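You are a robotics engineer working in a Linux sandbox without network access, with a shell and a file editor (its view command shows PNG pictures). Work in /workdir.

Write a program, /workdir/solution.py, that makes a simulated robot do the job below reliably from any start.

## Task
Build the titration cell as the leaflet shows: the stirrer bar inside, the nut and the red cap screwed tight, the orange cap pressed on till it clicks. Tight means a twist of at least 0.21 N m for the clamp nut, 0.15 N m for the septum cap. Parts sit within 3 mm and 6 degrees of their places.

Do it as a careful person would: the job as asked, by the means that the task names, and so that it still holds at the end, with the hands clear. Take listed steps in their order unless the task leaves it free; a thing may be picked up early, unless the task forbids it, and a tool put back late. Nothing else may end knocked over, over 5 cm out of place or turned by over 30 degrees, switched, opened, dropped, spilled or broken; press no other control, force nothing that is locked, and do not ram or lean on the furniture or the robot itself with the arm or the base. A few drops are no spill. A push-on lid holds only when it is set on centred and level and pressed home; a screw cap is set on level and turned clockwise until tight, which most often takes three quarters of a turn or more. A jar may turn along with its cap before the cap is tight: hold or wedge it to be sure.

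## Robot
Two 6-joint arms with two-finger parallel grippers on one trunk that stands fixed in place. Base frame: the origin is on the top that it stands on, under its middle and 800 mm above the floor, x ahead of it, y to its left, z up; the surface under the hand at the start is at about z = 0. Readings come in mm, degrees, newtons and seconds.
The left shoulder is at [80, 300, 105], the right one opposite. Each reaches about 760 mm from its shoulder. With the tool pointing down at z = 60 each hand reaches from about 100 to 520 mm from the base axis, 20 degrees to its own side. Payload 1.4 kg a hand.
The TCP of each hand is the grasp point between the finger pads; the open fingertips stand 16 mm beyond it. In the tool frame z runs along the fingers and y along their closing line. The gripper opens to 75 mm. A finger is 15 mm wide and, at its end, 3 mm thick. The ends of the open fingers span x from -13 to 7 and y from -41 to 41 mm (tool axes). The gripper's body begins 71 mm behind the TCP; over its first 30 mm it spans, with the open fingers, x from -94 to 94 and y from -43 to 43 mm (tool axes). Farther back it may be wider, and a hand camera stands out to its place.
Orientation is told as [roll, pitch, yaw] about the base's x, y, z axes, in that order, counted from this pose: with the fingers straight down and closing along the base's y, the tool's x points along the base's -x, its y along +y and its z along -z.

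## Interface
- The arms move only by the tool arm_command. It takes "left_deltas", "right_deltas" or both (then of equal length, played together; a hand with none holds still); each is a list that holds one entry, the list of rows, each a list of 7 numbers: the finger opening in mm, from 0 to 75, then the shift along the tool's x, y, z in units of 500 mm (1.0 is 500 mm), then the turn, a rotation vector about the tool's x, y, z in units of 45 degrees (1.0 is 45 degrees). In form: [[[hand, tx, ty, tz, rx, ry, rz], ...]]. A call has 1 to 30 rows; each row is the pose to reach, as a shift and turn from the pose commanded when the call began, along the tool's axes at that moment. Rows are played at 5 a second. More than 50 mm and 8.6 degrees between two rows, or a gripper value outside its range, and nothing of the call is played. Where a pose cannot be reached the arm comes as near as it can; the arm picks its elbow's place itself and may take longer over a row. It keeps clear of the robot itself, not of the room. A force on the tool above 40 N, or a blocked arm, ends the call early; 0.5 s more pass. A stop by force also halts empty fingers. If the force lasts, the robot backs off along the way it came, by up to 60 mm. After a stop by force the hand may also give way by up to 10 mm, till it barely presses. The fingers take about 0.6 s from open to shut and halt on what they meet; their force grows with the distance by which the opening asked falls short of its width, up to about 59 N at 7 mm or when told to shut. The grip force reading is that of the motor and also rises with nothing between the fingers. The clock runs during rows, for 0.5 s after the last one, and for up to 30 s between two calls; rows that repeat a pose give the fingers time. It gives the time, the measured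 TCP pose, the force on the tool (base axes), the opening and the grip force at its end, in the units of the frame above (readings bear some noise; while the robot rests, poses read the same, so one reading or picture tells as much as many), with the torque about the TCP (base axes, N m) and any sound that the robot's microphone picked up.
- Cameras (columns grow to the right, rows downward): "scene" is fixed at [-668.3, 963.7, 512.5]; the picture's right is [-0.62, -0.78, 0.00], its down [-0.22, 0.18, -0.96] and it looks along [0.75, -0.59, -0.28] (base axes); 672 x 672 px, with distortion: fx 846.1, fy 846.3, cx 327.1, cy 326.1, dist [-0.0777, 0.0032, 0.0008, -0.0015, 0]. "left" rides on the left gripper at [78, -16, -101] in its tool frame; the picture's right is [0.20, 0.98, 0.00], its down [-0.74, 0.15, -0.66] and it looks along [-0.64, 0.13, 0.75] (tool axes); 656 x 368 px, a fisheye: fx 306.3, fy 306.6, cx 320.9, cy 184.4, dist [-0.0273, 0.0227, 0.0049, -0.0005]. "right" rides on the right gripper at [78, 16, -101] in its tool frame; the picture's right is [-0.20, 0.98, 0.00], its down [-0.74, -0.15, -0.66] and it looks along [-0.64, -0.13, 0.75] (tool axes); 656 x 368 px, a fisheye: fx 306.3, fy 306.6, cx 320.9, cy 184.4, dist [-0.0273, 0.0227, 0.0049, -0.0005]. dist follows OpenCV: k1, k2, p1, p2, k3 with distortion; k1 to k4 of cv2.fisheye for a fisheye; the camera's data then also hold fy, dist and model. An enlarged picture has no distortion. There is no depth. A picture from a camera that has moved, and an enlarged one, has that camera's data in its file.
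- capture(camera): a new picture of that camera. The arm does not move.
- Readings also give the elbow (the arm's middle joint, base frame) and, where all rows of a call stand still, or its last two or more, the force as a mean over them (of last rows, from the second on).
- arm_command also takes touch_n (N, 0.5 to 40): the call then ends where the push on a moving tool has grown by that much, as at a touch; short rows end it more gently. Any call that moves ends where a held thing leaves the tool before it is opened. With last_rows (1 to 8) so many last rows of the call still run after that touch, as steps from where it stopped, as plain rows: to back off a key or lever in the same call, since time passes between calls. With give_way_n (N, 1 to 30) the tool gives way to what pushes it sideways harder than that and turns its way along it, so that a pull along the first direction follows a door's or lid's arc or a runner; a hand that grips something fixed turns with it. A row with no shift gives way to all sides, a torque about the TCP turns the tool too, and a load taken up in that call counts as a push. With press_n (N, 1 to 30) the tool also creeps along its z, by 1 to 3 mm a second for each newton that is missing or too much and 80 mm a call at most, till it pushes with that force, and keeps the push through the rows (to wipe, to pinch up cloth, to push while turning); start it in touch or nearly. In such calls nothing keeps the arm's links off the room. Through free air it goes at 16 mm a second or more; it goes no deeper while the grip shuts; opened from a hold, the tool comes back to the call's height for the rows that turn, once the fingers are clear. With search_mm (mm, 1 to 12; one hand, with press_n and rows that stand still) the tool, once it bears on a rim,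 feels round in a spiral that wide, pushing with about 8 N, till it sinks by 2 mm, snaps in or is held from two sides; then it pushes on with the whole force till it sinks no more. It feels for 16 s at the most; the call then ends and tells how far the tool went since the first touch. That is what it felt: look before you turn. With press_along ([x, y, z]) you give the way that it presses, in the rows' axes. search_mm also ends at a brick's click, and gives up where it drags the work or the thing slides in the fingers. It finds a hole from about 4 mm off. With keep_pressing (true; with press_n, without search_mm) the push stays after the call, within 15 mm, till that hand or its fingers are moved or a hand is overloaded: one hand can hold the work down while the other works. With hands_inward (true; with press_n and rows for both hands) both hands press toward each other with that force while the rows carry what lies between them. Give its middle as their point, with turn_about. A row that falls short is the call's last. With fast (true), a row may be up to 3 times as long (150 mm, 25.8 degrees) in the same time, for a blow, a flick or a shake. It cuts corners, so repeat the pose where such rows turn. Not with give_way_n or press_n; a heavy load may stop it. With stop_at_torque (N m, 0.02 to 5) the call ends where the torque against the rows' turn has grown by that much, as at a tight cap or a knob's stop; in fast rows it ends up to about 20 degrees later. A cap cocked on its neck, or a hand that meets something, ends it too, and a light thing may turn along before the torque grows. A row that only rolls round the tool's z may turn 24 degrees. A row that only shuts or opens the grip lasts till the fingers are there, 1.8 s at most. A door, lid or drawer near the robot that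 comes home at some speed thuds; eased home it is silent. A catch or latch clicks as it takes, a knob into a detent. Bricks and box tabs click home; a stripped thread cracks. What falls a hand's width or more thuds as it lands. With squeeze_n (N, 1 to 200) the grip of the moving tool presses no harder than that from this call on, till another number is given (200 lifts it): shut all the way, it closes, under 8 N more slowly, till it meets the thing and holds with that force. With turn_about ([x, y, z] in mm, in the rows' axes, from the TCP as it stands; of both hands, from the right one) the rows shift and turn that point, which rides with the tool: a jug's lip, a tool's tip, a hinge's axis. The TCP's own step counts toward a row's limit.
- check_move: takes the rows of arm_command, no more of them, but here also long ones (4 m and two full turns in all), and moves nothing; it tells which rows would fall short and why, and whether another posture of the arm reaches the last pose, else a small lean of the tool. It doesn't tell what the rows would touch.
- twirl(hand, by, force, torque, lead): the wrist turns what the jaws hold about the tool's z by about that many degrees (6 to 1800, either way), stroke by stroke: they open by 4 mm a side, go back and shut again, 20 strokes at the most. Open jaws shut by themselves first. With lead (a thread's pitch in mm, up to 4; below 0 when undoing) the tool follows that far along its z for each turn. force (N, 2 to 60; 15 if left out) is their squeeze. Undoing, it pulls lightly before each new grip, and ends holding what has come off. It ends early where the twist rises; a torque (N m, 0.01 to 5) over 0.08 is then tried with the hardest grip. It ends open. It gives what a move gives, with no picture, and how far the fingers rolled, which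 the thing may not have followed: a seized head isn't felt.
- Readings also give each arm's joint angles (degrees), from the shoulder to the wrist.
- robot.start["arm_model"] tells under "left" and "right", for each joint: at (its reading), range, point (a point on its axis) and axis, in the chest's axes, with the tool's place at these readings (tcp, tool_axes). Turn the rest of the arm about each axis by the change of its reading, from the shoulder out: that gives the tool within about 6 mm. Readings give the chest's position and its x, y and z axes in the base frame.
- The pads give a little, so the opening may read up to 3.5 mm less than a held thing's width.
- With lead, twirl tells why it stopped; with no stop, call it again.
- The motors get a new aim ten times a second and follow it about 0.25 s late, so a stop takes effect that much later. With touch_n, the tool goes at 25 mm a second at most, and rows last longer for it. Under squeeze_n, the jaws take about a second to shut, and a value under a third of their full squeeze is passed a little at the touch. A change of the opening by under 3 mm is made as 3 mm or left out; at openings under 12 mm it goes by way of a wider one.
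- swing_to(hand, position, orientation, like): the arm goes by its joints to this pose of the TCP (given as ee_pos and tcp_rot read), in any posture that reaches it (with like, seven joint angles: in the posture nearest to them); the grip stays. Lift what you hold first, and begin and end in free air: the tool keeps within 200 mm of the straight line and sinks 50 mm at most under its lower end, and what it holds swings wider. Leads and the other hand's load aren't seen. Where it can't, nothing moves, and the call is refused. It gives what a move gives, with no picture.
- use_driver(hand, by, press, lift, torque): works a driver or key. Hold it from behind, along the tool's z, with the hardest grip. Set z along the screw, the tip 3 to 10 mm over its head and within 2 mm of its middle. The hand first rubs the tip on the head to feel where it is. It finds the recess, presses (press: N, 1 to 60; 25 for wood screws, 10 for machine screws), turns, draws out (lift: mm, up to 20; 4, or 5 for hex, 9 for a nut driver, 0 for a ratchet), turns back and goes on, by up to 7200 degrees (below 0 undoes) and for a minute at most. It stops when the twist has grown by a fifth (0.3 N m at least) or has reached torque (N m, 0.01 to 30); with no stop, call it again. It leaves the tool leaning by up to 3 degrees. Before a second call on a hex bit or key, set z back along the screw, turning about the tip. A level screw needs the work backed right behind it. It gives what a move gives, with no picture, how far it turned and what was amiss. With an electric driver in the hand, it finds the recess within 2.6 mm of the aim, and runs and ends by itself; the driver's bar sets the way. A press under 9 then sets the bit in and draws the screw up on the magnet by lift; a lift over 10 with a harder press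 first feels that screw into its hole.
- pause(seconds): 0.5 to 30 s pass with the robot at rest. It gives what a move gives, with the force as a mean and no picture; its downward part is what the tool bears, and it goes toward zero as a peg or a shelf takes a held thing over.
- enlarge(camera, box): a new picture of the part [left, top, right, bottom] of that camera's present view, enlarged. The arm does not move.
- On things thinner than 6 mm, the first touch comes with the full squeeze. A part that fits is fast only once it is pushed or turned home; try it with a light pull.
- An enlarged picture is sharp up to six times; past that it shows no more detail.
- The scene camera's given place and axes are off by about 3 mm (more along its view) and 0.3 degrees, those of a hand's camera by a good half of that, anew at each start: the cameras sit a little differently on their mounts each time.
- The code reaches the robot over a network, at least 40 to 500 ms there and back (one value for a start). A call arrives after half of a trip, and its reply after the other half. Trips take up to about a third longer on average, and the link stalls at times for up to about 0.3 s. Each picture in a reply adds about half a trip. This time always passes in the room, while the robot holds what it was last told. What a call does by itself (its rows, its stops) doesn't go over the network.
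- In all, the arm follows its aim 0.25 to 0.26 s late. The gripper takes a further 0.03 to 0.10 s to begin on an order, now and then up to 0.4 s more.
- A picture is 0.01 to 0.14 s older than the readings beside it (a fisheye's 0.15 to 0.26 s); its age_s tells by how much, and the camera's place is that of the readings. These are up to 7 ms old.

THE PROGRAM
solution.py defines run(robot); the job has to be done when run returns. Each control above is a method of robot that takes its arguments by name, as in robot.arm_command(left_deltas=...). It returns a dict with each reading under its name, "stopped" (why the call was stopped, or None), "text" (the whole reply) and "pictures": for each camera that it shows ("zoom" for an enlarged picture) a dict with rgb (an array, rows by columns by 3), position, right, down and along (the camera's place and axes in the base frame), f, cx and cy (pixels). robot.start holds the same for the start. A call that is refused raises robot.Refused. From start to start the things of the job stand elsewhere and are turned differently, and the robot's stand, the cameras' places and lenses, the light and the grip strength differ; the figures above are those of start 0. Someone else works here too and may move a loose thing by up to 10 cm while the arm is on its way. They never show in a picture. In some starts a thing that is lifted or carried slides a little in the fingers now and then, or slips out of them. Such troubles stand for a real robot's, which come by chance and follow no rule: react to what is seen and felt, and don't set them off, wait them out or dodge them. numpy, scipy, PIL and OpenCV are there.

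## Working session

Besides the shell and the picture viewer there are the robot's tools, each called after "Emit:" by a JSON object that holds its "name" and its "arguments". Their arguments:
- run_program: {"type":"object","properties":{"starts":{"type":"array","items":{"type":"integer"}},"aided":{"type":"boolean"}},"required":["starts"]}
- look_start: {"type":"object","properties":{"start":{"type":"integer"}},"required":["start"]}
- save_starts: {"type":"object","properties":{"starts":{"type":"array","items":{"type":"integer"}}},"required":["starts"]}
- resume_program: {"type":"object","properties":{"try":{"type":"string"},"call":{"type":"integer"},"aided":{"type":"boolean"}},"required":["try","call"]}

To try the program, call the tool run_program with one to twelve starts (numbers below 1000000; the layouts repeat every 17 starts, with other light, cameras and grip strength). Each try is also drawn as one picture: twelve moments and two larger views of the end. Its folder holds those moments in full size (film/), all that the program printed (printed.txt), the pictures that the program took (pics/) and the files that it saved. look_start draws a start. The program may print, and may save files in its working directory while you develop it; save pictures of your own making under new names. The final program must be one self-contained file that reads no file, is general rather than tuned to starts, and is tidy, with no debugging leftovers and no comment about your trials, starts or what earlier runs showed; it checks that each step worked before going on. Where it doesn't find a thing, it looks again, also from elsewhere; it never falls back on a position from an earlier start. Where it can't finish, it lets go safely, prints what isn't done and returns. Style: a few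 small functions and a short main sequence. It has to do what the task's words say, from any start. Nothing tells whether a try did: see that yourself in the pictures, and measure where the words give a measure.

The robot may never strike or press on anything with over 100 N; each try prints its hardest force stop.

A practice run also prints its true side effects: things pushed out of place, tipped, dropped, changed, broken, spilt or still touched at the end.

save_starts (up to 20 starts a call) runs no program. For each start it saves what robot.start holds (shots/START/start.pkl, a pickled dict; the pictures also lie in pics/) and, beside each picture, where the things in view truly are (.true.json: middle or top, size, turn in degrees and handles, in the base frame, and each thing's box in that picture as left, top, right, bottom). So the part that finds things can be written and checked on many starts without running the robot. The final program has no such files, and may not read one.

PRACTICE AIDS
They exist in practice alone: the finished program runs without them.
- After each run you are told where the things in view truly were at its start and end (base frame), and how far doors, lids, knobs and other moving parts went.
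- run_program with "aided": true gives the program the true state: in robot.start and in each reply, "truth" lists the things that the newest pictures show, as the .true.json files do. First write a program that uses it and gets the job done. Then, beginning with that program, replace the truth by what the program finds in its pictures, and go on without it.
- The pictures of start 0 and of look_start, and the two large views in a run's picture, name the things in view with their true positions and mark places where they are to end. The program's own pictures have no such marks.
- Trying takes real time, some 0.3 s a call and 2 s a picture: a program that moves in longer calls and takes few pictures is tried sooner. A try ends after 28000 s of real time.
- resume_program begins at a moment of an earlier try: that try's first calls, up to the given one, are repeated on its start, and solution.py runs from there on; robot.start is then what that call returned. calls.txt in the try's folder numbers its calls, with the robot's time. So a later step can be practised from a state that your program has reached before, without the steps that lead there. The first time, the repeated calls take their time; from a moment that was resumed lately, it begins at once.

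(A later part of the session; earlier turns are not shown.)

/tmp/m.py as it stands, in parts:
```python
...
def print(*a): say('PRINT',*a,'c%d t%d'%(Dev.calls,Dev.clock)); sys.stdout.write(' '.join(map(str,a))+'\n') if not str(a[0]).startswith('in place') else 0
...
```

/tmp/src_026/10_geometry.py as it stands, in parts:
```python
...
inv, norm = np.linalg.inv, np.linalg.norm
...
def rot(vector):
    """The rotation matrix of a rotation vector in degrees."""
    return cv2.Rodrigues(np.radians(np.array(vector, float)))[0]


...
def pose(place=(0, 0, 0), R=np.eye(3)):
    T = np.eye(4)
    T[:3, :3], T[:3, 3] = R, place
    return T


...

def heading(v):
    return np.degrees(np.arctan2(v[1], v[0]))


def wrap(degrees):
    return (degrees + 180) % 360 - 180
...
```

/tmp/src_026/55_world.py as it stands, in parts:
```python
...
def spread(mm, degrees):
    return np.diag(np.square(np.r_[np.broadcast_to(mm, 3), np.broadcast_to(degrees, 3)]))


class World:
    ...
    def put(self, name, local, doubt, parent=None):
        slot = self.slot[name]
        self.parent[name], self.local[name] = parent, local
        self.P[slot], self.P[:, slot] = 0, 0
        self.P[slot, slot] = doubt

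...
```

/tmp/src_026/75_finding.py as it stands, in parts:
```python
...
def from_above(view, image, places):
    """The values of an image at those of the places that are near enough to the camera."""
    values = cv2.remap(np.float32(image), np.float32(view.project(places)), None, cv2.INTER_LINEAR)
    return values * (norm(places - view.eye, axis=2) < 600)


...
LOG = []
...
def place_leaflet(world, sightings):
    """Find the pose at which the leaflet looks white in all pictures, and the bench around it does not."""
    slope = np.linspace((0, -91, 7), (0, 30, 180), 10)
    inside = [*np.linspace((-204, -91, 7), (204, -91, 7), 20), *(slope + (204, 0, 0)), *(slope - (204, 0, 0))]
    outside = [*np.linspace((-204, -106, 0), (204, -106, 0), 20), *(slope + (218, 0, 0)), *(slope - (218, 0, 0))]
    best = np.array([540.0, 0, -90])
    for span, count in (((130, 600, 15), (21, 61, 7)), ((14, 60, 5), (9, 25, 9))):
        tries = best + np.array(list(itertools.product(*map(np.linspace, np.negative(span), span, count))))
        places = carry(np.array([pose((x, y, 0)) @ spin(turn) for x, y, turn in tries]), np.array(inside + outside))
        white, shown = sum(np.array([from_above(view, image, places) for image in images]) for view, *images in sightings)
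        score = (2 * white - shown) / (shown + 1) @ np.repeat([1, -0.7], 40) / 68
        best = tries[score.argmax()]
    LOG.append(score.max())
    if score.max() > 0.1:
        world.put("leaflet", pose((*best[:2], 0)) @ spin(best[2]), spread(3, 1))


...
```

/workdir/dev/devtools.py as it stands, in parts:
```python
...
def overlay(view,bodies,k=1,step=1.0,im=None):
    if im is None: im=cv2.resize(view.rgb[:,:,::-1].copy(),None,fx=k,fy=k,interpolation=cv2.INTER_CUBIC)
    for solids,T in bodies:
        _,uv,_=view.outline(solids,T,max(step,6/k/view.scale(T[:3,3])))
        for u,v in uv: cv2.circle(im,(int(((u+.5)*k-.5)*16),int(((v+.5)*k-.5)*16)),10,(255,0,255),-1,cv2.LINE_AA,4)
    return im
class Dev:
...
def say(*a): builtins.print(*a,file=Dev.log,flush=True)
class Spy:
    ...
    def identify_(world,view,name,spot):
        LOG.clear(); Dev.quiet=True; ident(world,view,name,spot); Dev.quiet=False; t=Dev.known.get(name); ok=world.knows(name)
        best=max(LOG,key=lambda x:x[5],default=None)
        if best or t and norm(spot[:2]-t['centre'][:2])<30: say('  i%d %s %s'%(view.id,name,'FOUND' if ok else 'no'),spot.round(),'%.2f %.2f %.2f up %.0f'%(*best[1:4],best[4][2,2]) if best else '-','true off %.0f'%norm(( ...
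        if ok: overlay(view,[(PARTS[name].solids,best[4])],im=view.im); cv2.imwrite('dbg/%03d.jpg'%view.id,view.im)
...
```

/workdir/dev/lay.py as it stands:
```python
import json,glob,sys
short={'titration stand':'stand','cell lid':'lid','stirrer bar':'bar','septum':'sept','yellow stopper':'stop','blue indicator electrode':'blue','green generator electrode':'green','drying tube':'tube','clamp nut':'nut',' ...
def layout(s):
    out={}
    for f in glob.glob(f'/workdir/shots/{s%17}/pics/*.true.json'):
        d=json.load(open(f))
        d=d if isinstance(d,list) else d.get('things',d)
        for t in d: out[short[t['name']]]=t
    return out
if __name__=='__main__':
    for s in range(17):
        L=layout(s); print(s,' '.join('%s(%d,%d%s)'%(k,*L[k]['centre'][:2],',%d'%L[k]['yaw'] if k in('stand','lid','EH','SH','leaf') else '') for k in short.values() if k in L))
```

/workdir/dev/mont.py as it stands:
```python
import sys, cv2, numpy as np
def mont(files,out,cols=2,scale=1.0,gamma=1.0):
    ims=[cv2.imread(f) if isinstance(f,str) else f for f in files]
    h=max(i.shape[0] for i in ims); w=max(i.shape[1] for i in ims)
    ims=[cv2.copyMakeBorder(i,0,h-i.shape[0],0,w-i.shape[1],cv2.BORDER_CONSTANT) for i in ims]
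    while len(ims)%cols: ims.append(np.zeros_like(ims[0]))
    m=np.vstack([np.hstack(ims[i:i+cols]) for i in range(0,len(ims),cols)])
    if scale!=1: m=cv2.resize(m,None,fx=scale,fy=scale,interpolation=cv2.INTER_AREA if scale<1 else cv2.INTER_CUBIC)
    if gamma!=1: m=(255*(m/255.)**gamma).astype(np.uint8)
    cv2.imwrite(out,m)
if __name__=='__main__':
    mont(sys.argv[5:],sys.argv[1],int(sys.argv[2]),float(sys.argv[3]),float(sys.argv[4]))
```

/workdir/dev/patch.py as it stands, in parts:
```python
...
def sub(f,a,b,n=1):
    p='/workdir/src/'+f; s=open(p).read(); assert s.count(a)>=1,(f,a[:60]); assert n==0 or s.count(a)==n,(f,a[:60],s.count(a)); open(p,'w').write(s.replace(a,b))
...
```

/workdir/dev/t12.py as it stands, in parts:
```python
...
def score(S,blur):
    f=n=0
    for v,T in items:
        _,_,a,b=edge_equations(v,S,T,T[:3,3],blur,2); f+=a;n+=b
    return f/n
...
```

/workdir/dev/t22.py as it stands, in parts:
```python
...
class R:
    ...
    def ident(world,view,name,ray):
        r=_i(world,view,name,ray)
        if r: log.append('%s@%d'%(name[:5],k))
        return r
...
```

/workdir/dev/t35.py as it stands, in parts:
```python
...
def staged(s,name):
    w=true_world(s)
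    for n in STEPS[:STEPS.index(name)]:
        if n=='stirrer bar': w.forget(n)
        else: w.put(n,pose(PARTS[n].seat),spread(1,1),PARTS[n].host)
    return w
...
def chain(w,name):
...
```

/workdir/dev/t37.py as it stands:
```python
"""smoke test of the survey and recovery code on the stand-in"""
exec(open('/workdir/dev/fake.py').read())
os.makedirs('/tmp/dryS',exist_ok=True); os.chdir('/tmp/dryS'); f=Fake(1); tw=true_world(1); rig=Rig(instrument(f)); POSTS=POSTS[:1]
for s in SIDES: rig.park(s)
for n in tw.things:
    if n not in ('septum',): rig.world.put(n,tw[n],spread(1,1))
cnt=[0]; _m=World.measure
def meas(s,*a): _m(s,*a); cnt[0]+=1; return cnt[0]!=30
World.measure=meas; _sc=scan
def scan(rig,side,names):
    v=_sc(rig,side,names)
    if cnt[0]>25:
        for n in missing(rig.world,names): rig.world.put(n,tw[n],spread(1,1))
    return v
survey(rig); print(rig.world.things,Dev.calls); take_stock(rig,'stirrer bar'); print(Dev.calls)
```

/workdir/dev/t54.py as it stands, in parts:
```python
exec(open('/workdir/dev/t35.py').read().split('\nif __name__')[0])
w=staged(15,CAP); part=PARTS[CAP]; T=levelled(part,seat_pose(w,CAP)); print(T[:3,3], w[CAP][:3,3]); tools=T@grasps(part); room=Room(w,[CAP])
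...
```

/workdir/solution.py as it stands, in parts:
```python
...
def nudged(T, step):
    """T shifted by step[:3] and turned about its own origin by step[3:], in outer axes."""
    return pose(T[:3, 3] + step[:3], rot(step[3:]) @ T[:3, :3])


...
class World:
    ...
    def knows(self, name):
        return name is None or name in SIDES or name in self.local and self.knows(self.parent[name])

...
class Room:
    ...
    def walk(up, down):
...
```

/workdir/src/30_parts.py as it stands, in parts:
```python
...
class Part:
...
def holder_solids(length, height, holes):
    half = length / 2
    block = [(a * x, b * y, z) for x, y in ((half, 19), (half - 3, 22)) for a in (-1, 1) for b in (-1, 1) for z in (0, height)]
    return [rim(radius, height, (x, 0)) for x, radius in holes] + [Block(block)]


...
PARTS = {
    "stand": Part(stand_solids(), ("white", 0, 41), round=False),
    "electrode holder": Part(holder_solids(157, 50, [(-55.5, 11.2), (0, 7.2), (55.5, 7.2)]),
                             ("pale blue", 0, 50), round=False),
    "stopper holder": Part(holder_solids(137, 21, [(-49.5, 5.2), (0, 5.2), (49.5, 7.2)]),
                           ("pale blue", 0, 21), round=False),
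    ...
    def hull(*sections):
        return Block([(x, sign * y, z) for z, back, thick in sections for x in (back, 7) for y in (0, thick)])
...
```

```bash
cd /workdir && cat dev/t35.py dev/lib.py dev/patch.py dev/dig.sh; ls runs | tail -20
```

```text
exec(open('/workdir/dev/lib.py').read())
def staged(s,name):
    w=true_world(s)
    for n in STEPS[:STEPS.index(name)]:
        if n=='stirrer bar': w.forget(n)
        else: w.put(n,pose(PARTS[n].seat),spread(1,1),PARTS[n].host)
    return w
_cg=common_grasp; scores=[]
def common_grasp(*a): r=_cg(*a); scores.append(r[0]); return r
def watch(w,side,name,held):
    class R:
        world=w; grip={}
        def travel(s,*a): return True
    for h in SIDES: w.read[h]=w.links[h].forward(w.links[h].raised(40,-70))[0]
    w.read[side]=shifted(w[name]@held,UP*40); w.put(name,inv(held),spread(1,1),side); w.opening[side]=PARTS[name].width
    turn=holding_turn(w,side,name,seat_pose(w,name),True)
    return '' if post_watcher(R(),side,name,over_seat(w,name,turn,4)) else '!W'
def chain(w,name):
    out=''
    for k in range(4):
        scores.clear()
        try: side,held,op,stop=plan_move(w,name)
        except Mishap: return out+'FAIL'
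        out+='%s%d'%(side[0],angle(held[:3,2],-UP))+('a%d'%(op-PARTS[name].width) if op-PARTS[name].width<12 else '')
        if stop is None: return out+('(%.2f)'%scores[0] if scores[0]<.45 else '')+watch(w,side,name,held)
        out+='*' if upright(stop) else '_'; w.put(name,stop,spread(1,1))
    return out+'LOOP'
if __name__=='__main__':
    for s in map(int,sys.argv[1:]): print(s,*(chain(staged(s,n),n) for n in STEPS),flush=True)
import glob, json, pickle, sys
sys.path.insert(0,'/workdir/dev')
for _f in sorted(glob.glob('/workdir/src/*.py')):
    exec(compile(open(_f).read(),_f,'exec'))
exec(compile(open('/workdir/dev/devtools.py').read(),'devtools','exec'))
from mont import mont
np.set_printoptions(precision=2,suppress=True,linewidth=160)
def loadpic(stem):
    p=json.load(open(stem+'.json')); p['rgb']=cv2.imread(stem+'.png')[:,:,::-1].copy(); return p
def shape_report(items,solids,blur=0.3,free=(1,1,1,1),minn=15):
    """items: [(view,T)] -> per circle / wall least-squares corrections"""
    acc={}
    for view,T in items:
        eye=carry(inv(T),view.eye); scale=view.scale(T[:3,3]); R=T[:3,:3]
        for si,s in enumerate(solids):
            for gi,(p,al,out) in enumerate(s.edges(eye,max(0.7,3/scale))):
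                P=carry(T,p); uv=view.project(P); keep=view.inside(uv)
                keep[keep]=~hidden(view.eye,carry(T,p+.2*out)[keep],[(solids,T)]+view.screens)
                if keep.sum()<1: continue
                p,al,P,uv,out=p[keep],al[keep],P[keep],uv[keep],out[keep]
                nr=unit(view.project(P+.1*al@R.T)-uv)[:,::-1]*[1,-1]; sg=max(blur*scale,.9)
                off,cl=view.crossings(uv,nr,int(3*sg)+1); pull=cl*np.exp(-.5*(off/sg)**2)
                j=pull.argmax(1); ii=np.arange(len(j)); miss=off[ii,j]; w=pull[ii,j]
                a=np.einsum('nij,nj->ni',view.slopes(P),nr)@R
                if isinstance(s,Lathe):
                    rad=unit((p-s.at)*[1,1,0]); key=(si,'c',*s.profile[s.corners[gi]]) if gi<len(s.corners) else (si,'w',round(float(norm((p-s.at)[:,:2],axis=1).mean()),1),round(float(p[:,2].mean())))
                else: continue
                J=np.c_[(a*rad).sum(1),a[:,2],a[:,0],a[:,1]]*free
                acc.setdefault(key,[]).append(np.c_[J,miss,w])
    for key in sorted(acc):
        A=np.vstack(acc[key]); J,m,w=A[:,:4],A[:,4],A[:,5]
        if len(A)<minn: continue
        x=np.linalg.solve(J.T@(J*w[:,None])+np.eye(4)*30,J.T@(w*m))
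        print(key[0],key[1],'%5.1f %5.1f'%key[2:],'n%5d found %.2f'%(len(A),w.mean()),'dr,dz,dx,dy',x.round(2))
EXTRA={0:{'stirrer bar':(400,-80)},4:{'stirrer bar':(430,-330)},7:{'stirrer bar':(400,-250)},8:{'septum':(400,-380)}}
def true_world(s):
    from lay import layout
    w=World(pickle.load(open(f'/workdir/shots/{s%17}/start.pkl','rb')))
    for t in layout(s).values(): w.put(*truth_pose(t),spread(1,1))
    for n,p in EXTRA.get(s%17,{}).items(): w.put(n,pose([*p,0]),spread(1,1))
    return w
def replay(run,i):
    """world and view of debug picture i"""
    d=pickle.load(open(f'{run}/dbg/{i:03d}.pkl','rb')); w=World(pickle.load(open(f'{run}/start.pkl','rb')))
    w.__dict__.update(d['state']); v=View({**d['lens'],'rgb':cv2.imread(f'{run}/dbg/{i:03d}.png')[:,:,::-1].copy()},d['camera']); v.T=w[v.camera]; v.truth=d['truth']
    return w,v
import re
def sub(f,a,b,n=1):
    p='/workdir/src/'+f; s=open(p).read(); assert s.count(a)>=1,(f,a[:60]); assert n==0 or s.count(a)==n,(f,a[:60],s.count(a)); open(p,'w').write(s.replace(a,b))
def fn(f,name,new,indent=''):
    """replace a whole def"""
    p='/workdir/src/'+f; s=open(p).read(); m=re.search(r'^%sdef %s\(.*?(?=^\n+(%s)?\S|\Z)'%(indent,name,indent),s,re.S|re.M); assert m,name
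    rest=s[m.end():]
    open(p,'w').write(s[:m.start()]+(new.strip('\n')+'\n'+rest if new else rest.lstrip('\n')))
#!/bin/bash
for r in "$@"; do L=$r/log.txt; echo "== $r vetoes $(grep -c '   ? ' $L)"; grep -E 'SURVEY|PRINT|   !|refound|inspect.*False|DEVDROP' $L | grep -v 'in place' | grep -v 'torque grew' | cut -c1-150 | head -${N:-14}
grep -E '^range|  turn|tighten' $L | awk '/^range/{printf "%s%s ",$2,$3} /turn/{a=b;b=c;c=$6} /tighten/{printf "%s(%s,%s,%s) ",$2,a,b,c} END{print ""}'; done
023_start161
024_start163
024_start164
024_start166
024_start169
025_start172
025_start174
025_start176
025_start179
025_start180
025_start181
026_start182
026_start184
026_start185
026_start191
026_start196
026_start197
027_start198
027_start203
027_start214
```

```bash
cd /workdir && cat dev/main12.py dev/main13.py dev/t18.py; cat runs/027*198*/printed.txt | tail -30
```

```text
_run=run
def wrap_log(fn,after=None,before=None):
    f=globals()[fn]
    def g(*a,**k):
        if before: before(*a)
        r=f(*a,**k)
        if after: after(r,*a)
        return r
    globals()[fn]=g
def print(*a): say('PRINT',*a,'c%d t%d'%(Dev.calls,Dev.clock)); sys.stdout.write(' '.join(map(str,a))+'\n') if not str(a[0]).startswith('in place') else 0
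def st(tag): return lambda r,rig,side,name,*a: status(rig,side,name,tag+(' %s'%r if isinstance(r,(bool,np.bool_)) else ''))
wrap_log('survey',lambda r,rig: say('SURVEY %d calls %d pics %.0fs'%(Dev.calls,Dev.n,Dev.clock),errors(rig.world)))
wrap_log('install',lambda r,rig,name: say('truth',Dev.truth.get(name),np.array(off_seat(rig.world,name)) if rig.world.knows(name) else ''),lambda rig,name: (say('==',name,'c%d'%Dev.calls),setattr(Dev,'name',name)))
wrap_log('plan_move',lambda r,w,name: say('plan',r[0],'lean %.0f'%angle(r[1][:3,2],-UP),'stop',None if r[3] is None else (r[3][:3,3],r[3][:3,2]),'air',r[2]-PARTS[name].width))
wrap_log('take',lambda r,rig,name: say('held',rig.world.local[name][:3,3],rig.world.local[name][:3,2],rig.reply[r+'_opening']))
wrap_log('bring',lambda r,rig,side,name: say('hands',r[1]))
for fn in ('align','lower','push_home','regrip','tighten'): wrap_log(fn,st(fn))
wrap_log('press',lambda r,rig,side,p,f: status(rig,side,Dev.name,'pressed %d'%f),lambda rig,side,p,f: status(rig,side,Dev.name,'seen'))
wrap_log('let_go',lambda r,rig,side,name,p: say('let go',name,p,'c%d'%Dev.calls))
wrap_log('inspect',lambda r,rig,name: say('inspect',name,r,'c%d'%Dev.calls))
wrap_log('stroke_range',lambda r,*a: say('range',r))
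def _sw(r,rig,side,axis,deg,step):
    if deg<0: say('  turn %.1f did %.1f tw %.2f'%(deg,gap(Dev.before,rig.world[side])[5],twist(rig,side,axis)),r,rig.reply[side+'_wrist_force'],rig.reply[side+'_finger_force'])
wrap_log('swing_hand',_sw,lambda rig,side,*a: setattr(Dev,'before',rig.world[side]))
wrap_log('find_again',lambda r,rig,name,near: say('refound',name,*([rig.world[name][:3,3],rig.world[name][:3,2]] if rig.world.knows(name) else ['NOT']),Dev.known.get(name),'c%d'%Dev.calls))
_play=Rig.play
def play(self,side,poses,rest=0,**o):
    r=_play(self,side,poses,rest,**o)
    if norm(self.reply[side+'_wrist_force'])>9: say('   F',Dev.calls,self.reply[side+'_wrist_force'],'lag',gap(self.world.read[side],self.aim[side]))
    return r
Rig.play=play
def run(robot):
    _run(instrument(robot))
wrap_log('routes',lambda r,w,side,*a: say('   ? no route',side,'c%d'%Dev.calls) if not r else 0)
DROPS={(373,-35):[BAR,'septum','yellow stopper','green electrode'],(194,-93):['clamp nut','red cap','blue electrode',CAP],(327,-81):['lid','yellow stopper','drying tube'],(291,29):['blue electrode','drying tube']}
_take=take; _tighten=tighten
def key(rig):
    c=[t['centre'] for t in rig.robot.start['truth'] if t['name']=='titration stand']
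    return min(DROPS,key=lambda k: norm(np.subtract(k,(c or [Dev.known['stand']['centre']])[0][:2])))
def take(rig,name):
    side=_take(rig,name); todo=DROPS[key(rig)]
    if name in todo:
        todo.remove(name); w=rig.world; T=rig.aim[side]; k=-1 if angle(T[:3,2],-UP)>20 else 1
        goal=max((T@pose(R=rot([0,a,0])) for a in (-24,24)),key=lambda G: w.links[side].solve(G)[1][0])
        rig.play(side,line(T,goal,10,4),rest=2); say('DEVDROP',name,w[name][:3,3],w[name][:3,2])
        rig.fingers(side,PARTS[name].width+10); rig.shift(side,UP*25); rig.fingers(side,0)
    return side
def tighten(rig,side,name,room):
    r=_tighten(rig,side,name,room)
    if r and key(rig)==(291,29):
        axis=rig.world[name][:3,3]
        for k in range(40):
            swing_hand(rig,side,axis,-1.0,1); t=twist(rig,side,axis)
            if k%2==0: rig.picture(side); say('OVER',name,k,'%.2f'%t,Dev.truth.get(name,{}).get('yaw'),Dev.truth.get('stand',{}).get('yaw'),rig.heard)
            if t>1.0 or 'crack' in rig.heard: break
    return r
exec(open('/workdir/dev/fake.py').read())
s=int(sys.argv[2]); os.makedirs(f'/tmp/dry{s}',exist_ok=True); os.chdir(f'/tmp/dry{s}'); f=Fake(s); World.measure=lambda s,v,n,*a: True; World.shows=lambda s,v,n: 1
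def survey(rig):
    tw=true_world(s)
    for n in tw.things: rig.world.put(n,tw[n],spread(1,1))
_p=pinch
def pinch(rig,side,name,sq): f.width=PARTS[name].width-1.5; return _p(rig,side,name,sq)
def lower(rig,side,name,floor,slow): rig.shift(side,UP*(max(floor,0)+PARTS[name].rest-rig.world[name][2,3]))
tw_n=[0]
def twist(rig,side,axis): tw_n[0]+=1; return .5*(tw_n[0]%10>5)
_pr=press
def press(rig,*a): _pr(rig,*a); rig.heard='snap'
_lg=let_go
def let_go(rig,side,name,parent):
    f.width=0
    _lg(rig,side,name,parent)
    if parent and name!='stirrer bar': rig.world.local[name]=pose(PARTS[name].seat)
def picture(self,side,points=None): v=self.lenses[side]; v.T=self.world[v.camera]; return v
Rig.picture=picture
exec(open(sys.argv[1]).read())
run(f)
the clamp nut slipped out of the fingers
the red cap slipped out of the fingers
the blue electrode slipped out of the fingers
the blue electrode cannot be seen over its seat
the orange cap slipped out of the fingers
the orange cap does not go in
the orange cap does not go in
no way to bring the orange cap to its place
no way to bring the orange cap to its place
no way to bring the orange cap to its place
the orange cap could not be put in place; not done: orange cap
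```

```bash
cd /workdir && cat > dev/t48.py <<'EOF'
exec(open('/workdir/dev/t35.py').read().split("if __name__")[0])
for s,xy in ((11,(335,-230)),(0,(300,200)),(4,(380,-250))):
    for name in ('orange cap','clamp nut','red cap','septum','yellow stopper'):
        w=staged(s,name); part=PARTS[name]
        top=part.hull[:,2].max()
        w.put(name,pose((*xy,top),rot([180,0,0])),spread(1,1))
        print(s,name,chain(w,name),flush=True)
EOF
time python3 dev/t48.py; grep -n -E 'PRINT|plan|refound' runs/027_start198/log.txt | tail -22 | cut -c1-220
```

```text
11 orange cap FAIL
11 clamp nut FAIL
11 red cap FAIL
11 septum FAIL
11 yellow stopper FAIL
0 orange cap FAIL
0 clamp nut FAIL
0 red cap FAIL
0 septum FAIL
0 yellow stopper FAIL
4 orange cap FAIL
4 clamp nut FAIL
4 red cap FAIL
4 septum FAIL
4 yellow stopper FAIL
800:refound blue electrode [89.6 94.5  7.4] [1. 0. 0.] {'name': 'blue indicator electrode', 'centre': [152.0, 93.0, 8.0], 'size': [17.0, 17.0, 118.0], 'yaw': -91.0, 'tilt': 88, 'foot_top_z': [-6.0, 22.0]} c1367
811:plan left lean 80 stop None air 12
889:PRINT in place: blue electrode c1447 t2760
891:plan right lean 40 stop None air 12
968:PRINT in place: green electrode c1513 t2870
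970:plan right lean 34 stop None air 12
1060:PRINT in place: drying tube c1576 t2977
1062:plan left lean 34 stop None air 12
1069:PRINT the orange cap slipped out of the fingers c1611 t3034
1080:refound orange cap [ 338.7 -230.8    0. ] [ 0. -0.  1.] {'name': 'drying tube cap', 'centre': [343.0, -227.0, 8.0], 'size': [25.0, 25.0, 16.0], 'yaw': -96.0, 'tilt': 180, 'foot_top_z': [0.0, 16.0]} c1637
1090:plan right lean 46 stop None air 12
1388:PRINT the orange cap does not go in c1827 t3398
1404:refound orange cap [ 334.5 -230.5   -0. ] [ 0. -0.  1.] {'name': 'drying tube cap', 'centre': [339.0, -228.0, 8.0], 'size': [25.0, 25.0, 16.0], 'yaw': -99.0, 'tilt': 180, 'foot_top_z': [0.0, 16.0]} c1866
1414:plan right lean 46 stop None air 12
1662:PRINT the orange cap does not go in c2043 t3744
1677:refound orange cap [ 328.2 -230.1   -0. ] [ 0. -0.  1.] {'name': 'drying tube cap', 'centre': [332.0, -228.0, 8.0], 'size': [25.0, 25.0, 16.0], 'yaw': -94.0, 'tilt': 180, 'foot_top_z': [0.0, 16.0]} c2085
1687:PRINT no way to bring the orange cap to its place c2097 t3877
1698:refound orange cap [ 328.8 -230.2    0. ] [ 0. -0.  1.] {'name': 'drying tube cap', 'centre': [332.0, -228.0, 8.0], 'size': [25.0, 25.0, 16.0], 'yaw': -94.0, 'tilt': 180, 'foot_top_z': [0.0, 16.0]} c2120
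1708:PRINT no way to bring the orange cap to its place c2132 t3973
1719:refound orange cap [ 328.6 -230.2    0. ] [ 0. -0.  1.] {'name': 'drying tube cap', 'centre': [332.0, -228.0, 8.0], 'size': [25.0, 25.0, 16.0], 'yaw': -94.0, 'tilt': 180, 'foot_top_z': [0.0, 16.0]} c2155
1729:PRINT no way to bring the orange cap to its place c2167 t4070
1730:PRINT the orange cap could not be put in place; not done: orange cap c2167 t4070
real	2m14.406s
user	2m49.292s
sys	0m0.428s
```

```bash
cd /workdir && for r in runs/0{19,20,21,23,24,25,26,27}_*; do echo "$(basename $r): $(grep -v '^in place' $r/printed.txt | tr '\n' ';' | cut -c1-200)"; done 2>/dev/null
```

```text
019_start139: the fingers missed the septum;the fingers missed the septum;the fingers missed the septum;the right hand was stopped on its way;the fingers missed the septum;the right hand was stopped on its way;the 
019_start140: no way to bring the stirrer bar to its place;no way to bring the stirrer bar to its place;no way to bring the stirrer bar to its place;the stirrer bar is lost; not done: stirrer bar, lid, clamp nut, s
019_start145: no way to bring the stirrer bar to its place;
019_start151: the orange cap does not sit in its place;the orange cap does not sit in its place;
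020_start138: the stirrer bar is not where it was;
020_start139: the left hand was stopped on its way;the right hand was stopped on its way;the right hand was stopped on its way;the right hand does not get at the septum;the right hand was stopped on its way;the rig
020_start140: the lid is not where it was;the right hand does not get at the yellow stopper;
020_start150: the septum is not where it was;
021_start139: right hand would fall short: row 23, 24, 25, 26, 27, 28, 29, 30 (row 23: the arm would meet the robot's body; short by 9.0 mm and 0.0 degrees; no clear posture reaches the last pose from here);
023_start139: 
023_start153: the clamp nut is not where it was;the green electrode slipped out of the fingers;
023_start154: 
023_start158: 
023_start160: the red cap is not where it was;
023_start161: the red cap is not where it was;the red cap slipped out of the fingers;
024_start163: the stirrer bar slipped out of the fingers;the septum slipped out of the fingers;no hand gets at the septum;no hand gets at the septum;no hand gets at the septum;no hand gets at the septum;no hand get
024_start164: the lid is not where it was;the clamp nut slipped out of the fingers;no room to turn the clamp nut; not done: clamp nut, septum, red cap, yellow stopper, blue electrode, green electrode, drying tube, 
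024_start166: the lid slipped out of the fingers;the yellow stopper slipped out of the fingers;the drying tube slipped out of the fingers;
024_start169: the blue electrode slipped out of the fingers;the blue electrode is not where it was;the blue electrode is lost; not done: blue electrode, green electrode, drying tube, orange cap;
025_start172: 
025_start174: no hand gets at the yellow stopper;no hand gets at the yellow stopper;no hand gets at the yellow stopper;no hand gets at the yellow stopper;no hand gets at the yellow stopper;the right hand does not g
025_start176: 
025_start179: 
025_start180: the septum cannot be brought over its seat;the septum cannot be brought over its seat;the septum cannot be brought over its seat;the septum cannot be brought over its seat;the septum cannot be brought
025_start181: the septum is not where it was;the septum cannot be brought over its seat;
026_start182: 
026_start184: 
026_start185: 
026_start191: 
026_start196: 
026_start197: 
027_start198: the clamp nut slipped out of the fingers;the red cap slipped out of the fingers;the blue electrode slipped out of the fingers;the blue electrode cannot be seen over its seat;the orange cap slipped out
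027_start203: the blue electrode slipped out of the fingers;the blue electrode is lost; not done: blue electrode, green electrode, drying tube, orange cap;
027_start214: the stirrer bar slipped out of the fingers;no way to bring the stirrer bar to its place;no way to bring the stirrer bar to its place;no way to bring the stirrer bar to its place;no way to bring the st
```

```bash
cd /workdir && grep -n "LOG" src/*.py dev/devtools.py dev/main12.py | cut -c1-140; awk 'length>120 {print FILENAME": "FNR": "length}' src/*.py; python3 -m pyflakes --version 2>&1 | head -1; cat dev/fake.py | head -50
```

```text
src/75_finding.py:112:                LOG.append((name, share, colour, shown, nudged(prior[0], lesson[2]), evidence))
src/75_finding.py:120:LOG = []
src/75_finding.py:165:    LOG.append(score.max())
dev/devtools.py:54:        LOG.clear(); Dev.quiet=True; ident(world,view,name,spot); Dev.quiet=False; t=Dev.known.get(name); ok=world.knows(
dev/devtools.py:55:        best=max(LOG,key=lambda x:x[5],default=None)
src/30_parts.py: 58: 127
src/75_finding.py: 162: 122
python3.13: No module named pyflakes
"""A kinematic stand-in for the robot: catches crashes before a real try."""
exec(open('/workdir/dev/lib.py').read())
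from lay import layout
class Fake:
    Refused=RuntimeError
    def __init__(s,n):
        s.start=pickle.load(open(f'/workdir/shots/{n}/start.pkl','rb')); s.start['truth']=list(layout(n).values())
        s.T={h:tool_pose(s.start,h) for h in SIDES}; s.g={h:75 for h in SIDES}; s.width=10
    def reply(s):
        r=dict(text='',stopped=None,truth=[],clock=0)
        for h in SIDES:
            r.update({h+'_ee_pos':s.T[h][:3,3],h+'_tcp_rot':Rotation.from_matrix(s.T[h][:3,:3]@FINGERS_DOWN).as_euler('xyz',degrees=True),h+'_opening':s.g[h],h+'_wrist_force':[0,0,0],h+'_torque':[0,0,0],h+'_finger_force':0})
        return r
    def arm_command(s,**kw):
        for h in SIDES:
            if h+'_deltas' in kw:
                rows=np.array(kw[h+'_deltas'][0]); assert len(rows)<=30; r=rows[-1]
                s.T[h]=s.T[h]@pose(r[1:4]*500,rot(r[4:]*45)); s.g[h]=r[0] if r[0] else s.width
        return s.reply()
    def check_move(s,**kw): assert 0<len(list(kw.values())[0][0])<=30; return dict(text='ok')
    def enlarge(s,camera,box): return {**s.reply(),'pictures':{'zoom':s.start['pictures'][camera]}}
    def capture(s,camera): return {**s.reply(),'pictures':{camera:s.start['pictures'][camera]}}
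```

```bash
cd /workdir && rm -rf /tmp/src_027 && cp -r src /tmp/src_027 && cp -r src dev/src_027_with_LOG && python3 - <<'EOF'
exec(open('/workdir/dev/patch.py').read())
sub('75_finding.py',"                LOG.append((name, share, colour, shown, nudged(prior[0], lesson[2]), evidence))\n","")
sub('75_finding.py',"LOG = []\n\n\n","")
sub('75_finding.py',"    LOG.append(score.max())\n","")
sub('75_finding.py',"""        white, shown = sum(np.array([from_above(view, image, places) for image in images]) for view, *images in sightings)
""","""        white, shown = sum(np.array([from_above(view, image, places) for image in images])
                           for view, *images in sightings)
""")
sub('30_parts.py',"""    half = length / 2
    block = [(a * x, b * y, z) for x, y in ((half, 19), (half - 3, 22)) for a in (-1, 1) for b in (-1, 1) for z in (0, height)]
""","""    corner = (length / 2, 19), (length / 2 - 3, 22)
    block = [(a * x, b * y, z) for x, y in corner for a in (-1, 1) for b in (-1, 1) for z in (0, height)]
""")
EOF
sed -n 45,62p dev/devtools.py | cut -c1-260
cat > dev/final.sh <<'EOF'
#!/bin/bash
# builds the deliverable: the sources alone, two blank lines between the sections
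cd /workdir; python3 - <<'PY'
import glob,ast
s='\n\n\n'.join(open(f).read().strip('\n') for f in sorted(glob.glob('src/*.py')))+'\n'
ast.parse(s); open('solution.py','w').write(s)
PY
EOF
chmod +x dev/final.sh; dev/final.sh; wc solution.py; md5sum solution.py
python3 - <<'EOF'
import ast,re,collections
s=open('/workdir/solution.py').read(); t=ast.parse(s)
words=collections.Counter(re.findall(r'[A-Za-z_][A-Za-z_0-9]*',s))
for n in ast.walk(t):
    if isinstance(n,(ast.FunctionDef,ast.ClassDef)) and words[n.name]<2: print('unused def',n.name)
    if isinstance(n,ast.FunctionDef):
        used=collections.Counter(x.id for x in ast.walk(n) if isinstance(x,ast.Name) and isinstance(x.ctx,ast.Load))
        for a in n.args.args:
            if a.arg!='self' and not used[a.arg]: print('unused arg',n.name,a.arg)
        for x in ast.walk(n):
            if isinstance(x,ast.Name) and isinstance(x.ctx,ast.Store) and x.id!='_' and not used[x.id]: print('unused local',n.name,x.id)
for n in t.body:
    if isinstance(n,ast.Assign):
        for x in ast.walk(n):
            if isinstance(x,ast.Name) and isinstance(x.ctx,ast.Store) and words[x.id]<2: print('unused const',x.id)
print('longest',max(map(len,s.splitlines())), 'truth' in s, 'open(' in s, len(re.findall(r'\n\n\n\n',s)))
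print(sorted(((n.end_lineno-n.lineno+1,n.name) for n in ast.walk(t) if isinstance(n,ast.FunctionDef)),reverse=True)[:8])
EOF
```

```text
            T=nudged(self[name],les[2])
            if share>SEEN*0.6: overlay(view,[(PARTS[name].solids,T)],im=view.im); cv2.imwrite('dbg/%03d.jpg'%view.id,view.im)
            t=Dev.truth.get(name); err=(carry(self[name],PARTS[name].middle*[0,1,1])-t['centre']) if t else ''
            say('  p%d %s %s %.2f'%(view.id,view.camera[0],name,share),les[2],'chi %.0f'%(les[2]@np.linalg.solve(les[1],les[2])),'est-true',err,t['tilt'] if t else '')
        else: say('  p%d %s %s none'%(view.id,view.camera[0],name))
        return share,les
    Rig.picture,World.match=picture,m
    ident=recognise
    def identify_(world,view,name,spot):
        LOG.clear(); Dev.quiet=True; ident(world,view,name,spot); Dev.quiet=False; t=Dev.known.get(name); ok=world.knows(name)
        best=max(LOG,key=lambda x:x[5],default=None)
        if best or t and norm(spot[:2]-t['centre'][:2])<30: say('  i%d %s %s'%(view.id,name,'FOUND' if ok else 'no'),spot.round(),'%.2f %.2f %.2f up %.0f'%(*best[1:4],best[4][2,2]) if best else '-','true off %.0f'%norm((carry(best[4],PARTS[name].middle) if bes
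        if ok: overlay(view,[(PARTS[name].solids,best[4])],im=view.im); cv2.imwrite('dbg/%03d.jpg'%view.id,view.im)
    globals()['recognise']=identify_
    pickle.dump({k:v for k,v in robot.start.items()},open('start.pkl','wb'))
    return Spy(robot)
def status(rig,side,name,tag=''):
    if not rig.world.knows(name) or not rig.world.knows(PARTS[name].host): return
 1909 12100 91720 solution.py
d943c1eb491ac0fcc79407c0f53fa3d2  solution.py
unused def heading
unused def __getitem__
longest 120 False False 0
[(30, 'routes'), (26, 'plan_move'), (25, 'viewpoint'), (24, 'install'), (23, 'search'), (23, 'screw'), (22, 'push_home'), (21, 'recognise')]
```

```bash
cd /workdir && python3 - <<'EOF'
exec(open('/workdir/dev/patch.py').read())
sub('10_geometry.py','''def heading(v):
    return np.degrees(np.arctan2(v[1], v[0]))


''','')
s=open('dev/devtools.py').read()
a=s.index("    def identify_(world,view,name,spot):"); b=s.index("    globals()['recognise']=identify_")
s=s[:a]+"""    def identify_(world,view,name,spot):
        Dev.quiet=True; ident(world,view,name,spot); Dev.quiet=False; t=Dev.known.get(name); ok=world.knows(name)
        if ok or t and norm(spot[:2]-t['centre'][:2])<30: say('  i%d %s %s'%(view.id,name,'FOUND' if ok else 'no'),spot.round(),t['centre'] if t else '')
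        if ok: overlay(view,[(PARTS[name].solids,world[name])],im=view.im); cv2.imwrite('dbg/%03d.jpg'%view.id,view.im)
"""+s[b:]
s="def heading(v): return np.degrees(np.arctan2(v[1], v[0]))\n"+s
open('dev/devtools.py','w').write(s)
EOF
dev/final.sh; md5sum solution.py; (python3 dev/t18.py /workdir/dev/main12.py 3 > /tmp/d3.txt 2>&1 & python3 dev/t37.py > /tmp/d37.txt 2>&1; wait); grep -c 'in place' /tmp/dry3/log.txt; tail -3 /tmp/d3.txt /tmp/d37.txt 2>/dev/null | cut -c1-200; tail -n 3 /tmp/d3.txt | cut -c1-200; tail -n 3 /tmp/d37.txt | cut -c1-200
```

```text
17a03b09feebaf9fb575ebe2d5b80572  solution.py
10
  return _methods._mean(a, axis=axis, dtype=dtype,
numpy/_core/_methods.py:144: RuntimeWarning: invalid value encountered in scalar divide
  ret = ret.dtype.type(ret / rcount)
['stand', 'electrode holder', 'stopper holder', 'leaflet', 'stirrer bar', 'lid', 'clamp nut', 'septum', 'red cap', 'yellow stopper', 'blue electrode', 'green electrode', 'drying tube', 'orange cap'] 2
231
```

```bash
cd /workdir && grep -n "def errors" -A6 dev/devtools.py | cut -c1-220; python3 -c "
for s in range(306,323): print(s, s%17, end=' | ')"
```

```text
76:def errors(w):
77-    mid=lambda T,n: carry(T,PARTS[n].middle); c=np.median([mid(w[n],n)-mid(truth_pose(Dev.known[n])[1],n) for n in w.things if n in Dev.known],0); out='common %s'%c.round()
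78-    for n,p in PARTS.items():
79-        if n not in w.things: out+=' MISSING:'+n; continue
80-        if n not in Dev.known: out+=' ?'+n; continue
81-        T=truth_pose(Dev.known[n])[1]; e=carry(w[n],p.middle)-carry(T,p.middle)-c; a=abs(angle(w[n][:3,2],UP)-Dev.known[n]['tilt']) if p.round else abs(gap(w[n],T)[5])
82-        out+=' %s:%.0f'%(n[:3],norm(e)) if norm(e)<9 and a<6 else ' BAD:%s%s/%.0f'%(n,e.round(),a)
306 0 | 307 1 | 308 2 | 309 3 | 310 4 | 311 5 | 312 6 | 313 7 | 314 8 | 315 9 | 316 10 | 317 11 | 318 12 | 319 13 | 320 14 | 321 15 | 322 16 | 
```

Emit:
{"name": "run_program", "arguments": {"starts": [306], "aided": false}}

```text
start 306: the program ran to its end; ended at 2261 s after 1222 calls; force stops 0; side effects: none; picture: runs/028_start306/film.png
truly, at the start (base frame, mm): titration stand middle [320.0, 26.0, 67.0], turned 175.0 degrees; cell lid middle [239.0, 266.0, 24.0], turned 118.0 degrees; stirrer bar middle [191.0, 136.0, 15.0], turned -168.0 degrees; septum middle [388.0, -332.0, 8.0], turned -74.0 degrees; yellow stopper middle [517.0, -110.0, 16.0], turned -107.0 degrees; blue indicator electrode middle [352.0, -202.0, 65.0], turned -87.0 degrees; green generator electrode middle [468.0, 102.0, 49.0], turned -169.0 degrees; drying tube middle [355.0, -258.0, 69.0], turned -87.0 degrees; clamp nut middle [182.0, 448.0, 9.0], turned 175.0 degrees; septum cap middle [315.0, 411.0, 11.0], turned 129.0 degrees; drying tube cap middle [196.0, -39.0, 8.0], turned -54.0 degrees; electrode holder middle [352.0, -202.0, 25.0], turned -87.0 degrees; leaflet middle [565.0, 360.0, 133.0], turned -86.0 degrees; stopper holder middle [260.0, -190.0, 11.0], turned -90.0 degrees
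truly, at the end (base frame, mm): titration stand middle [321.0, 26.0, 67.0], turned 175.0 degrees; cell lid middle [320.0, 20.0, 129.0], turned 175.0 degrees; stirrer bar middle [328.0, 43.0, 50.0], turned 41.0 degrees; septum middle [324.0, 67.0, 154.0], turned -69.0 degrees; yellow stopper middle [298.0, 18.0, 140.0], turned -81.0 degrees; blue indicator electrode middle [341.0, 14.0, 121.0], turned -60.0 degrees; green generator electrode middle [321.0, 36.0, 121.0], turned 167.0 degrees; drying tube middle [322.0, 35.0, 189.0], turned -41.0 degrees; clamp nut middle [316.0, -30.0, 135.0], turned -7.0 degrees; septum cap middle [324.0, 67.0, 155.0], turned 49.0 degrees; drying tube cap middle [322.0, 35.0, 219.0], turned -35.0 degrees; electrode holder middle [352.0, -202.0, 25.0], turned -87.0 degrees; leaflet middle [565.0, 360.0, 133.0], turned -86.0 degrees; stopper holder middle [260.0, -190.0, 11.0], turned -90.0 degrees
in place: stirrer bar
in place: lid
in place: clamp nut
in place: septum
in place: red cap
in place: yellow stopper
in place: blue electrode
in place: green electrode
in place: drying tube
in place: orange cap
```

View /workdir/runs/028_start306/film.png

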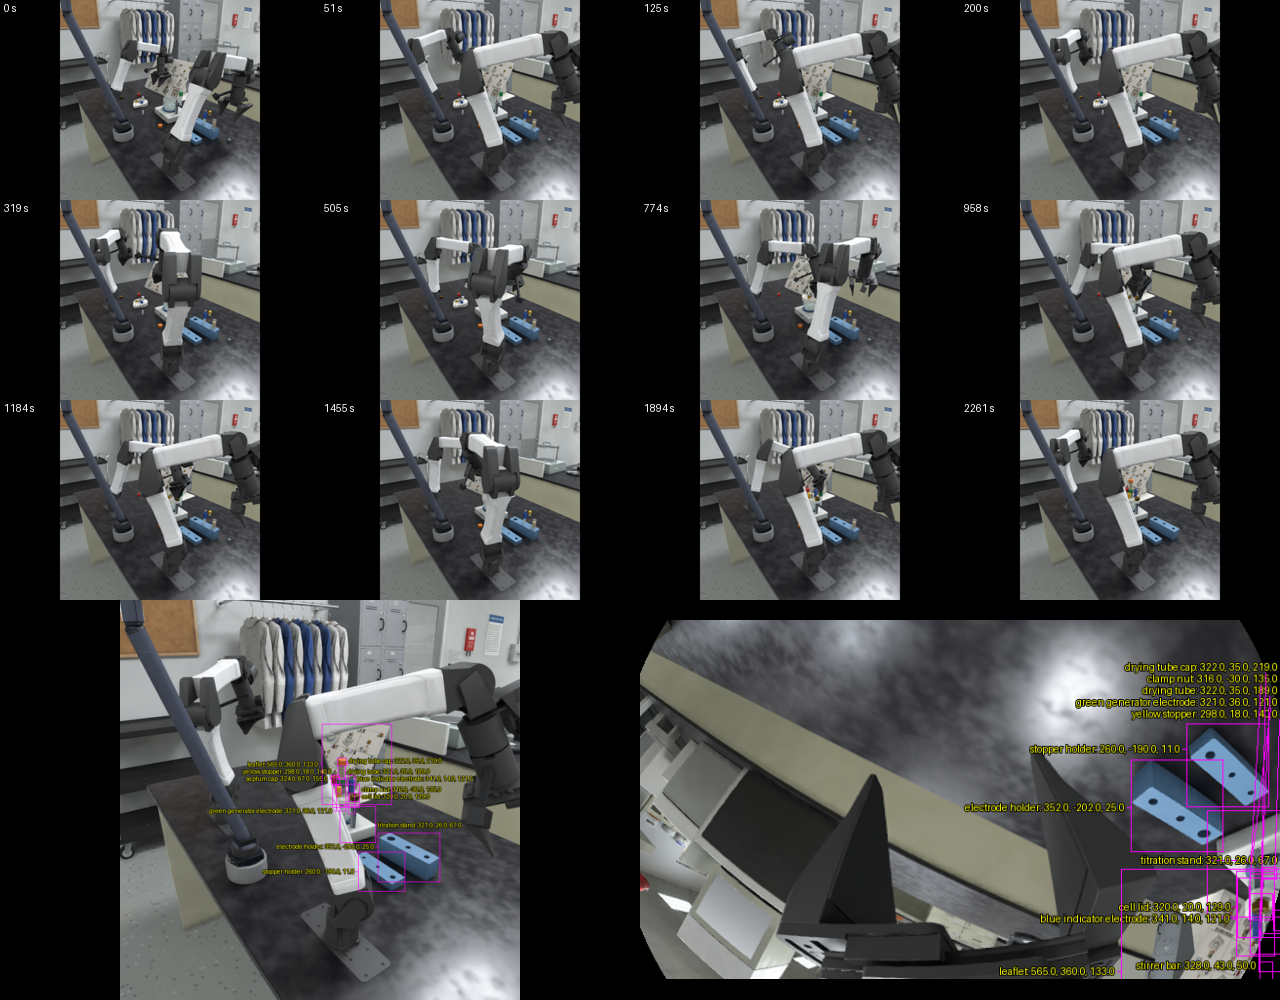

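```bash
cd /workdir && ls runs/028_start306 runs/028_start306/film && wc -l runs/028_start306/calls.txt && sed -n '300,304p' runs/028_start306/calls.txt | cut -c1-400; du -sh runs/028_start306; df -h /workdir | tail -1
```

```text
runs/028_start306:
calls.txt
film
film.png
pics
printed.txt
solution.py

runs/028_start306/film:
00_0s.png
01_51s.png
02_125s.png
03_200s.png
04_319s.png
05_505s.png
06_774s.png
07_958s.png
08_1184s.png
09_1455s.png
10_1894s.png
11_2261s.png
1222 runs/028_start306/calls.txt
300 584.4 s arm_command
301 584.6 s enlarge
302 586.2 s arm_command
303 587.5 s arm_command
304 588.8 s arm_command
170M	runs/028_start306
/dev/vda        252G   21G   61G  25% /
```

```bash
cd /workdir && grep -h 'OVER' runs/024_start169/log.txt | cut -c1-120 | head -40; grep -il crack runs/*/log.txt; N=0 dev/dig.sh runs/026_* | cut -c1-200
```

```text
OVER clamp nut 0 0.43 34.0 -83.0 
OVER clamp nut 2 0.43 33.0 -83.0 
OVER clamp nut 4 0.47 31.0 -83.0 
OVER clamp nut 6 0.51 30.0 -83.0 
OVER clamp nut 8 0.51 29.0 -83.0 
OVER clamp nut 10 0.56 28.0 -83.0 
OVER clamp nut 12 0.53 27.0 -83.0 
OVER clamp nut 14 0.56 26.0 -83.0 
OVER clamp nut 16 0.53 25.0 -83.0 
OVER clamp nut 18 0.52 25.0 -83.0 
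OVER clamp nut 20 0.42 24.0 -83.0 
OVER clamp nut 22 0.44 24.0 -83.0 
OVER clamp nut 24 0.37 22.0 -83.0 
OVER clamp nut 26 0.35 22.0 -83.0 
OVER clamp nut 28 0.35 22.0 -83.0 
OVER clamp nut 30 0.27 22.0 -83.0 
OVER clamp nut 32 0.31 22.0 -83.0 
OVER clamp nut 34 0.13 22.0 -83.0 
OVER clamp nut 36 0.11 22.0 -83.0 
OVER clamp nut 38 0.08 22.0 -83.0 
OVER red cap 0 0.32 145.0 -83.0 
OVER red cap 2 0.39 144.0 -83.0 
OVER red cap 4 0.45 144.0 -83.0 
OVER red cap 6 0.49 142.0 -83.0 
OVER red cap 8 0.57 141.0 -83.0 
OVER red cap 10 0.62 140.0 -83.0 
OVER red cap 12 0.60 139.0 -83.0 
OVER red cap 14 0.58 137.0 -83.0 
OVER red cap 16 0.69 136.0 -83.0 
OVER red cap 18 0.65 134.0 -83.0 
OVER red cap 20 0.65 133.0 -83.0 
OVER red cap 22 0.70 131.0 -83.0 
OVER red cap 24 0.68 130.0 -83.0 
OVER red cap 26 0.78 128.0 -83.0 
OVER red cap 28 0.71 127.0 -83.0 
OVER red cap 30 0.67 126.0 -83.0 
OVER red cap 32 0.69 125.0 -83.0 
OVER red cap 34 0.63 124.0 -83.0 
OVER red cap 36 0.66 123.0 -83.0 
OVER red cap 38 0.66 123.0 -83.0 
== runs/026_start182 vetoes 0
[60,70] False(-0.01,0.04,0.03) True(0.18,0.15,0.10) [60,60] True(0.30,0.44,0.43) 
== runs/026_start184 vetoes 0
[105,50] True(0.36,0.42,0.42) [55,50] True(0.33,0.32,0.41) 
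== runs/026_start185 vetoes 4
[75,115] False(0.03,-0.00,0.02) True(0.38,0.43,0.46) [50,60] True(0.19,0.33,0.39) 
== runs/026_start191 vetoes 0
[55,105] True(0.37,0.41,0.46) [65,55] True(0.34,0.27,0.35) 
== runs/026_start196 vetoes 0
[100,50] True(0.38,0.40,0.46) [50,45] True(0.25,0.53,0.35) 
== runs/026_start197 vetoes 0
[55,55] False(-0.00,0.06,0.02) True(0.40,0.38,0.47) [60,55] True(0.32,0.34,0.39) 
```

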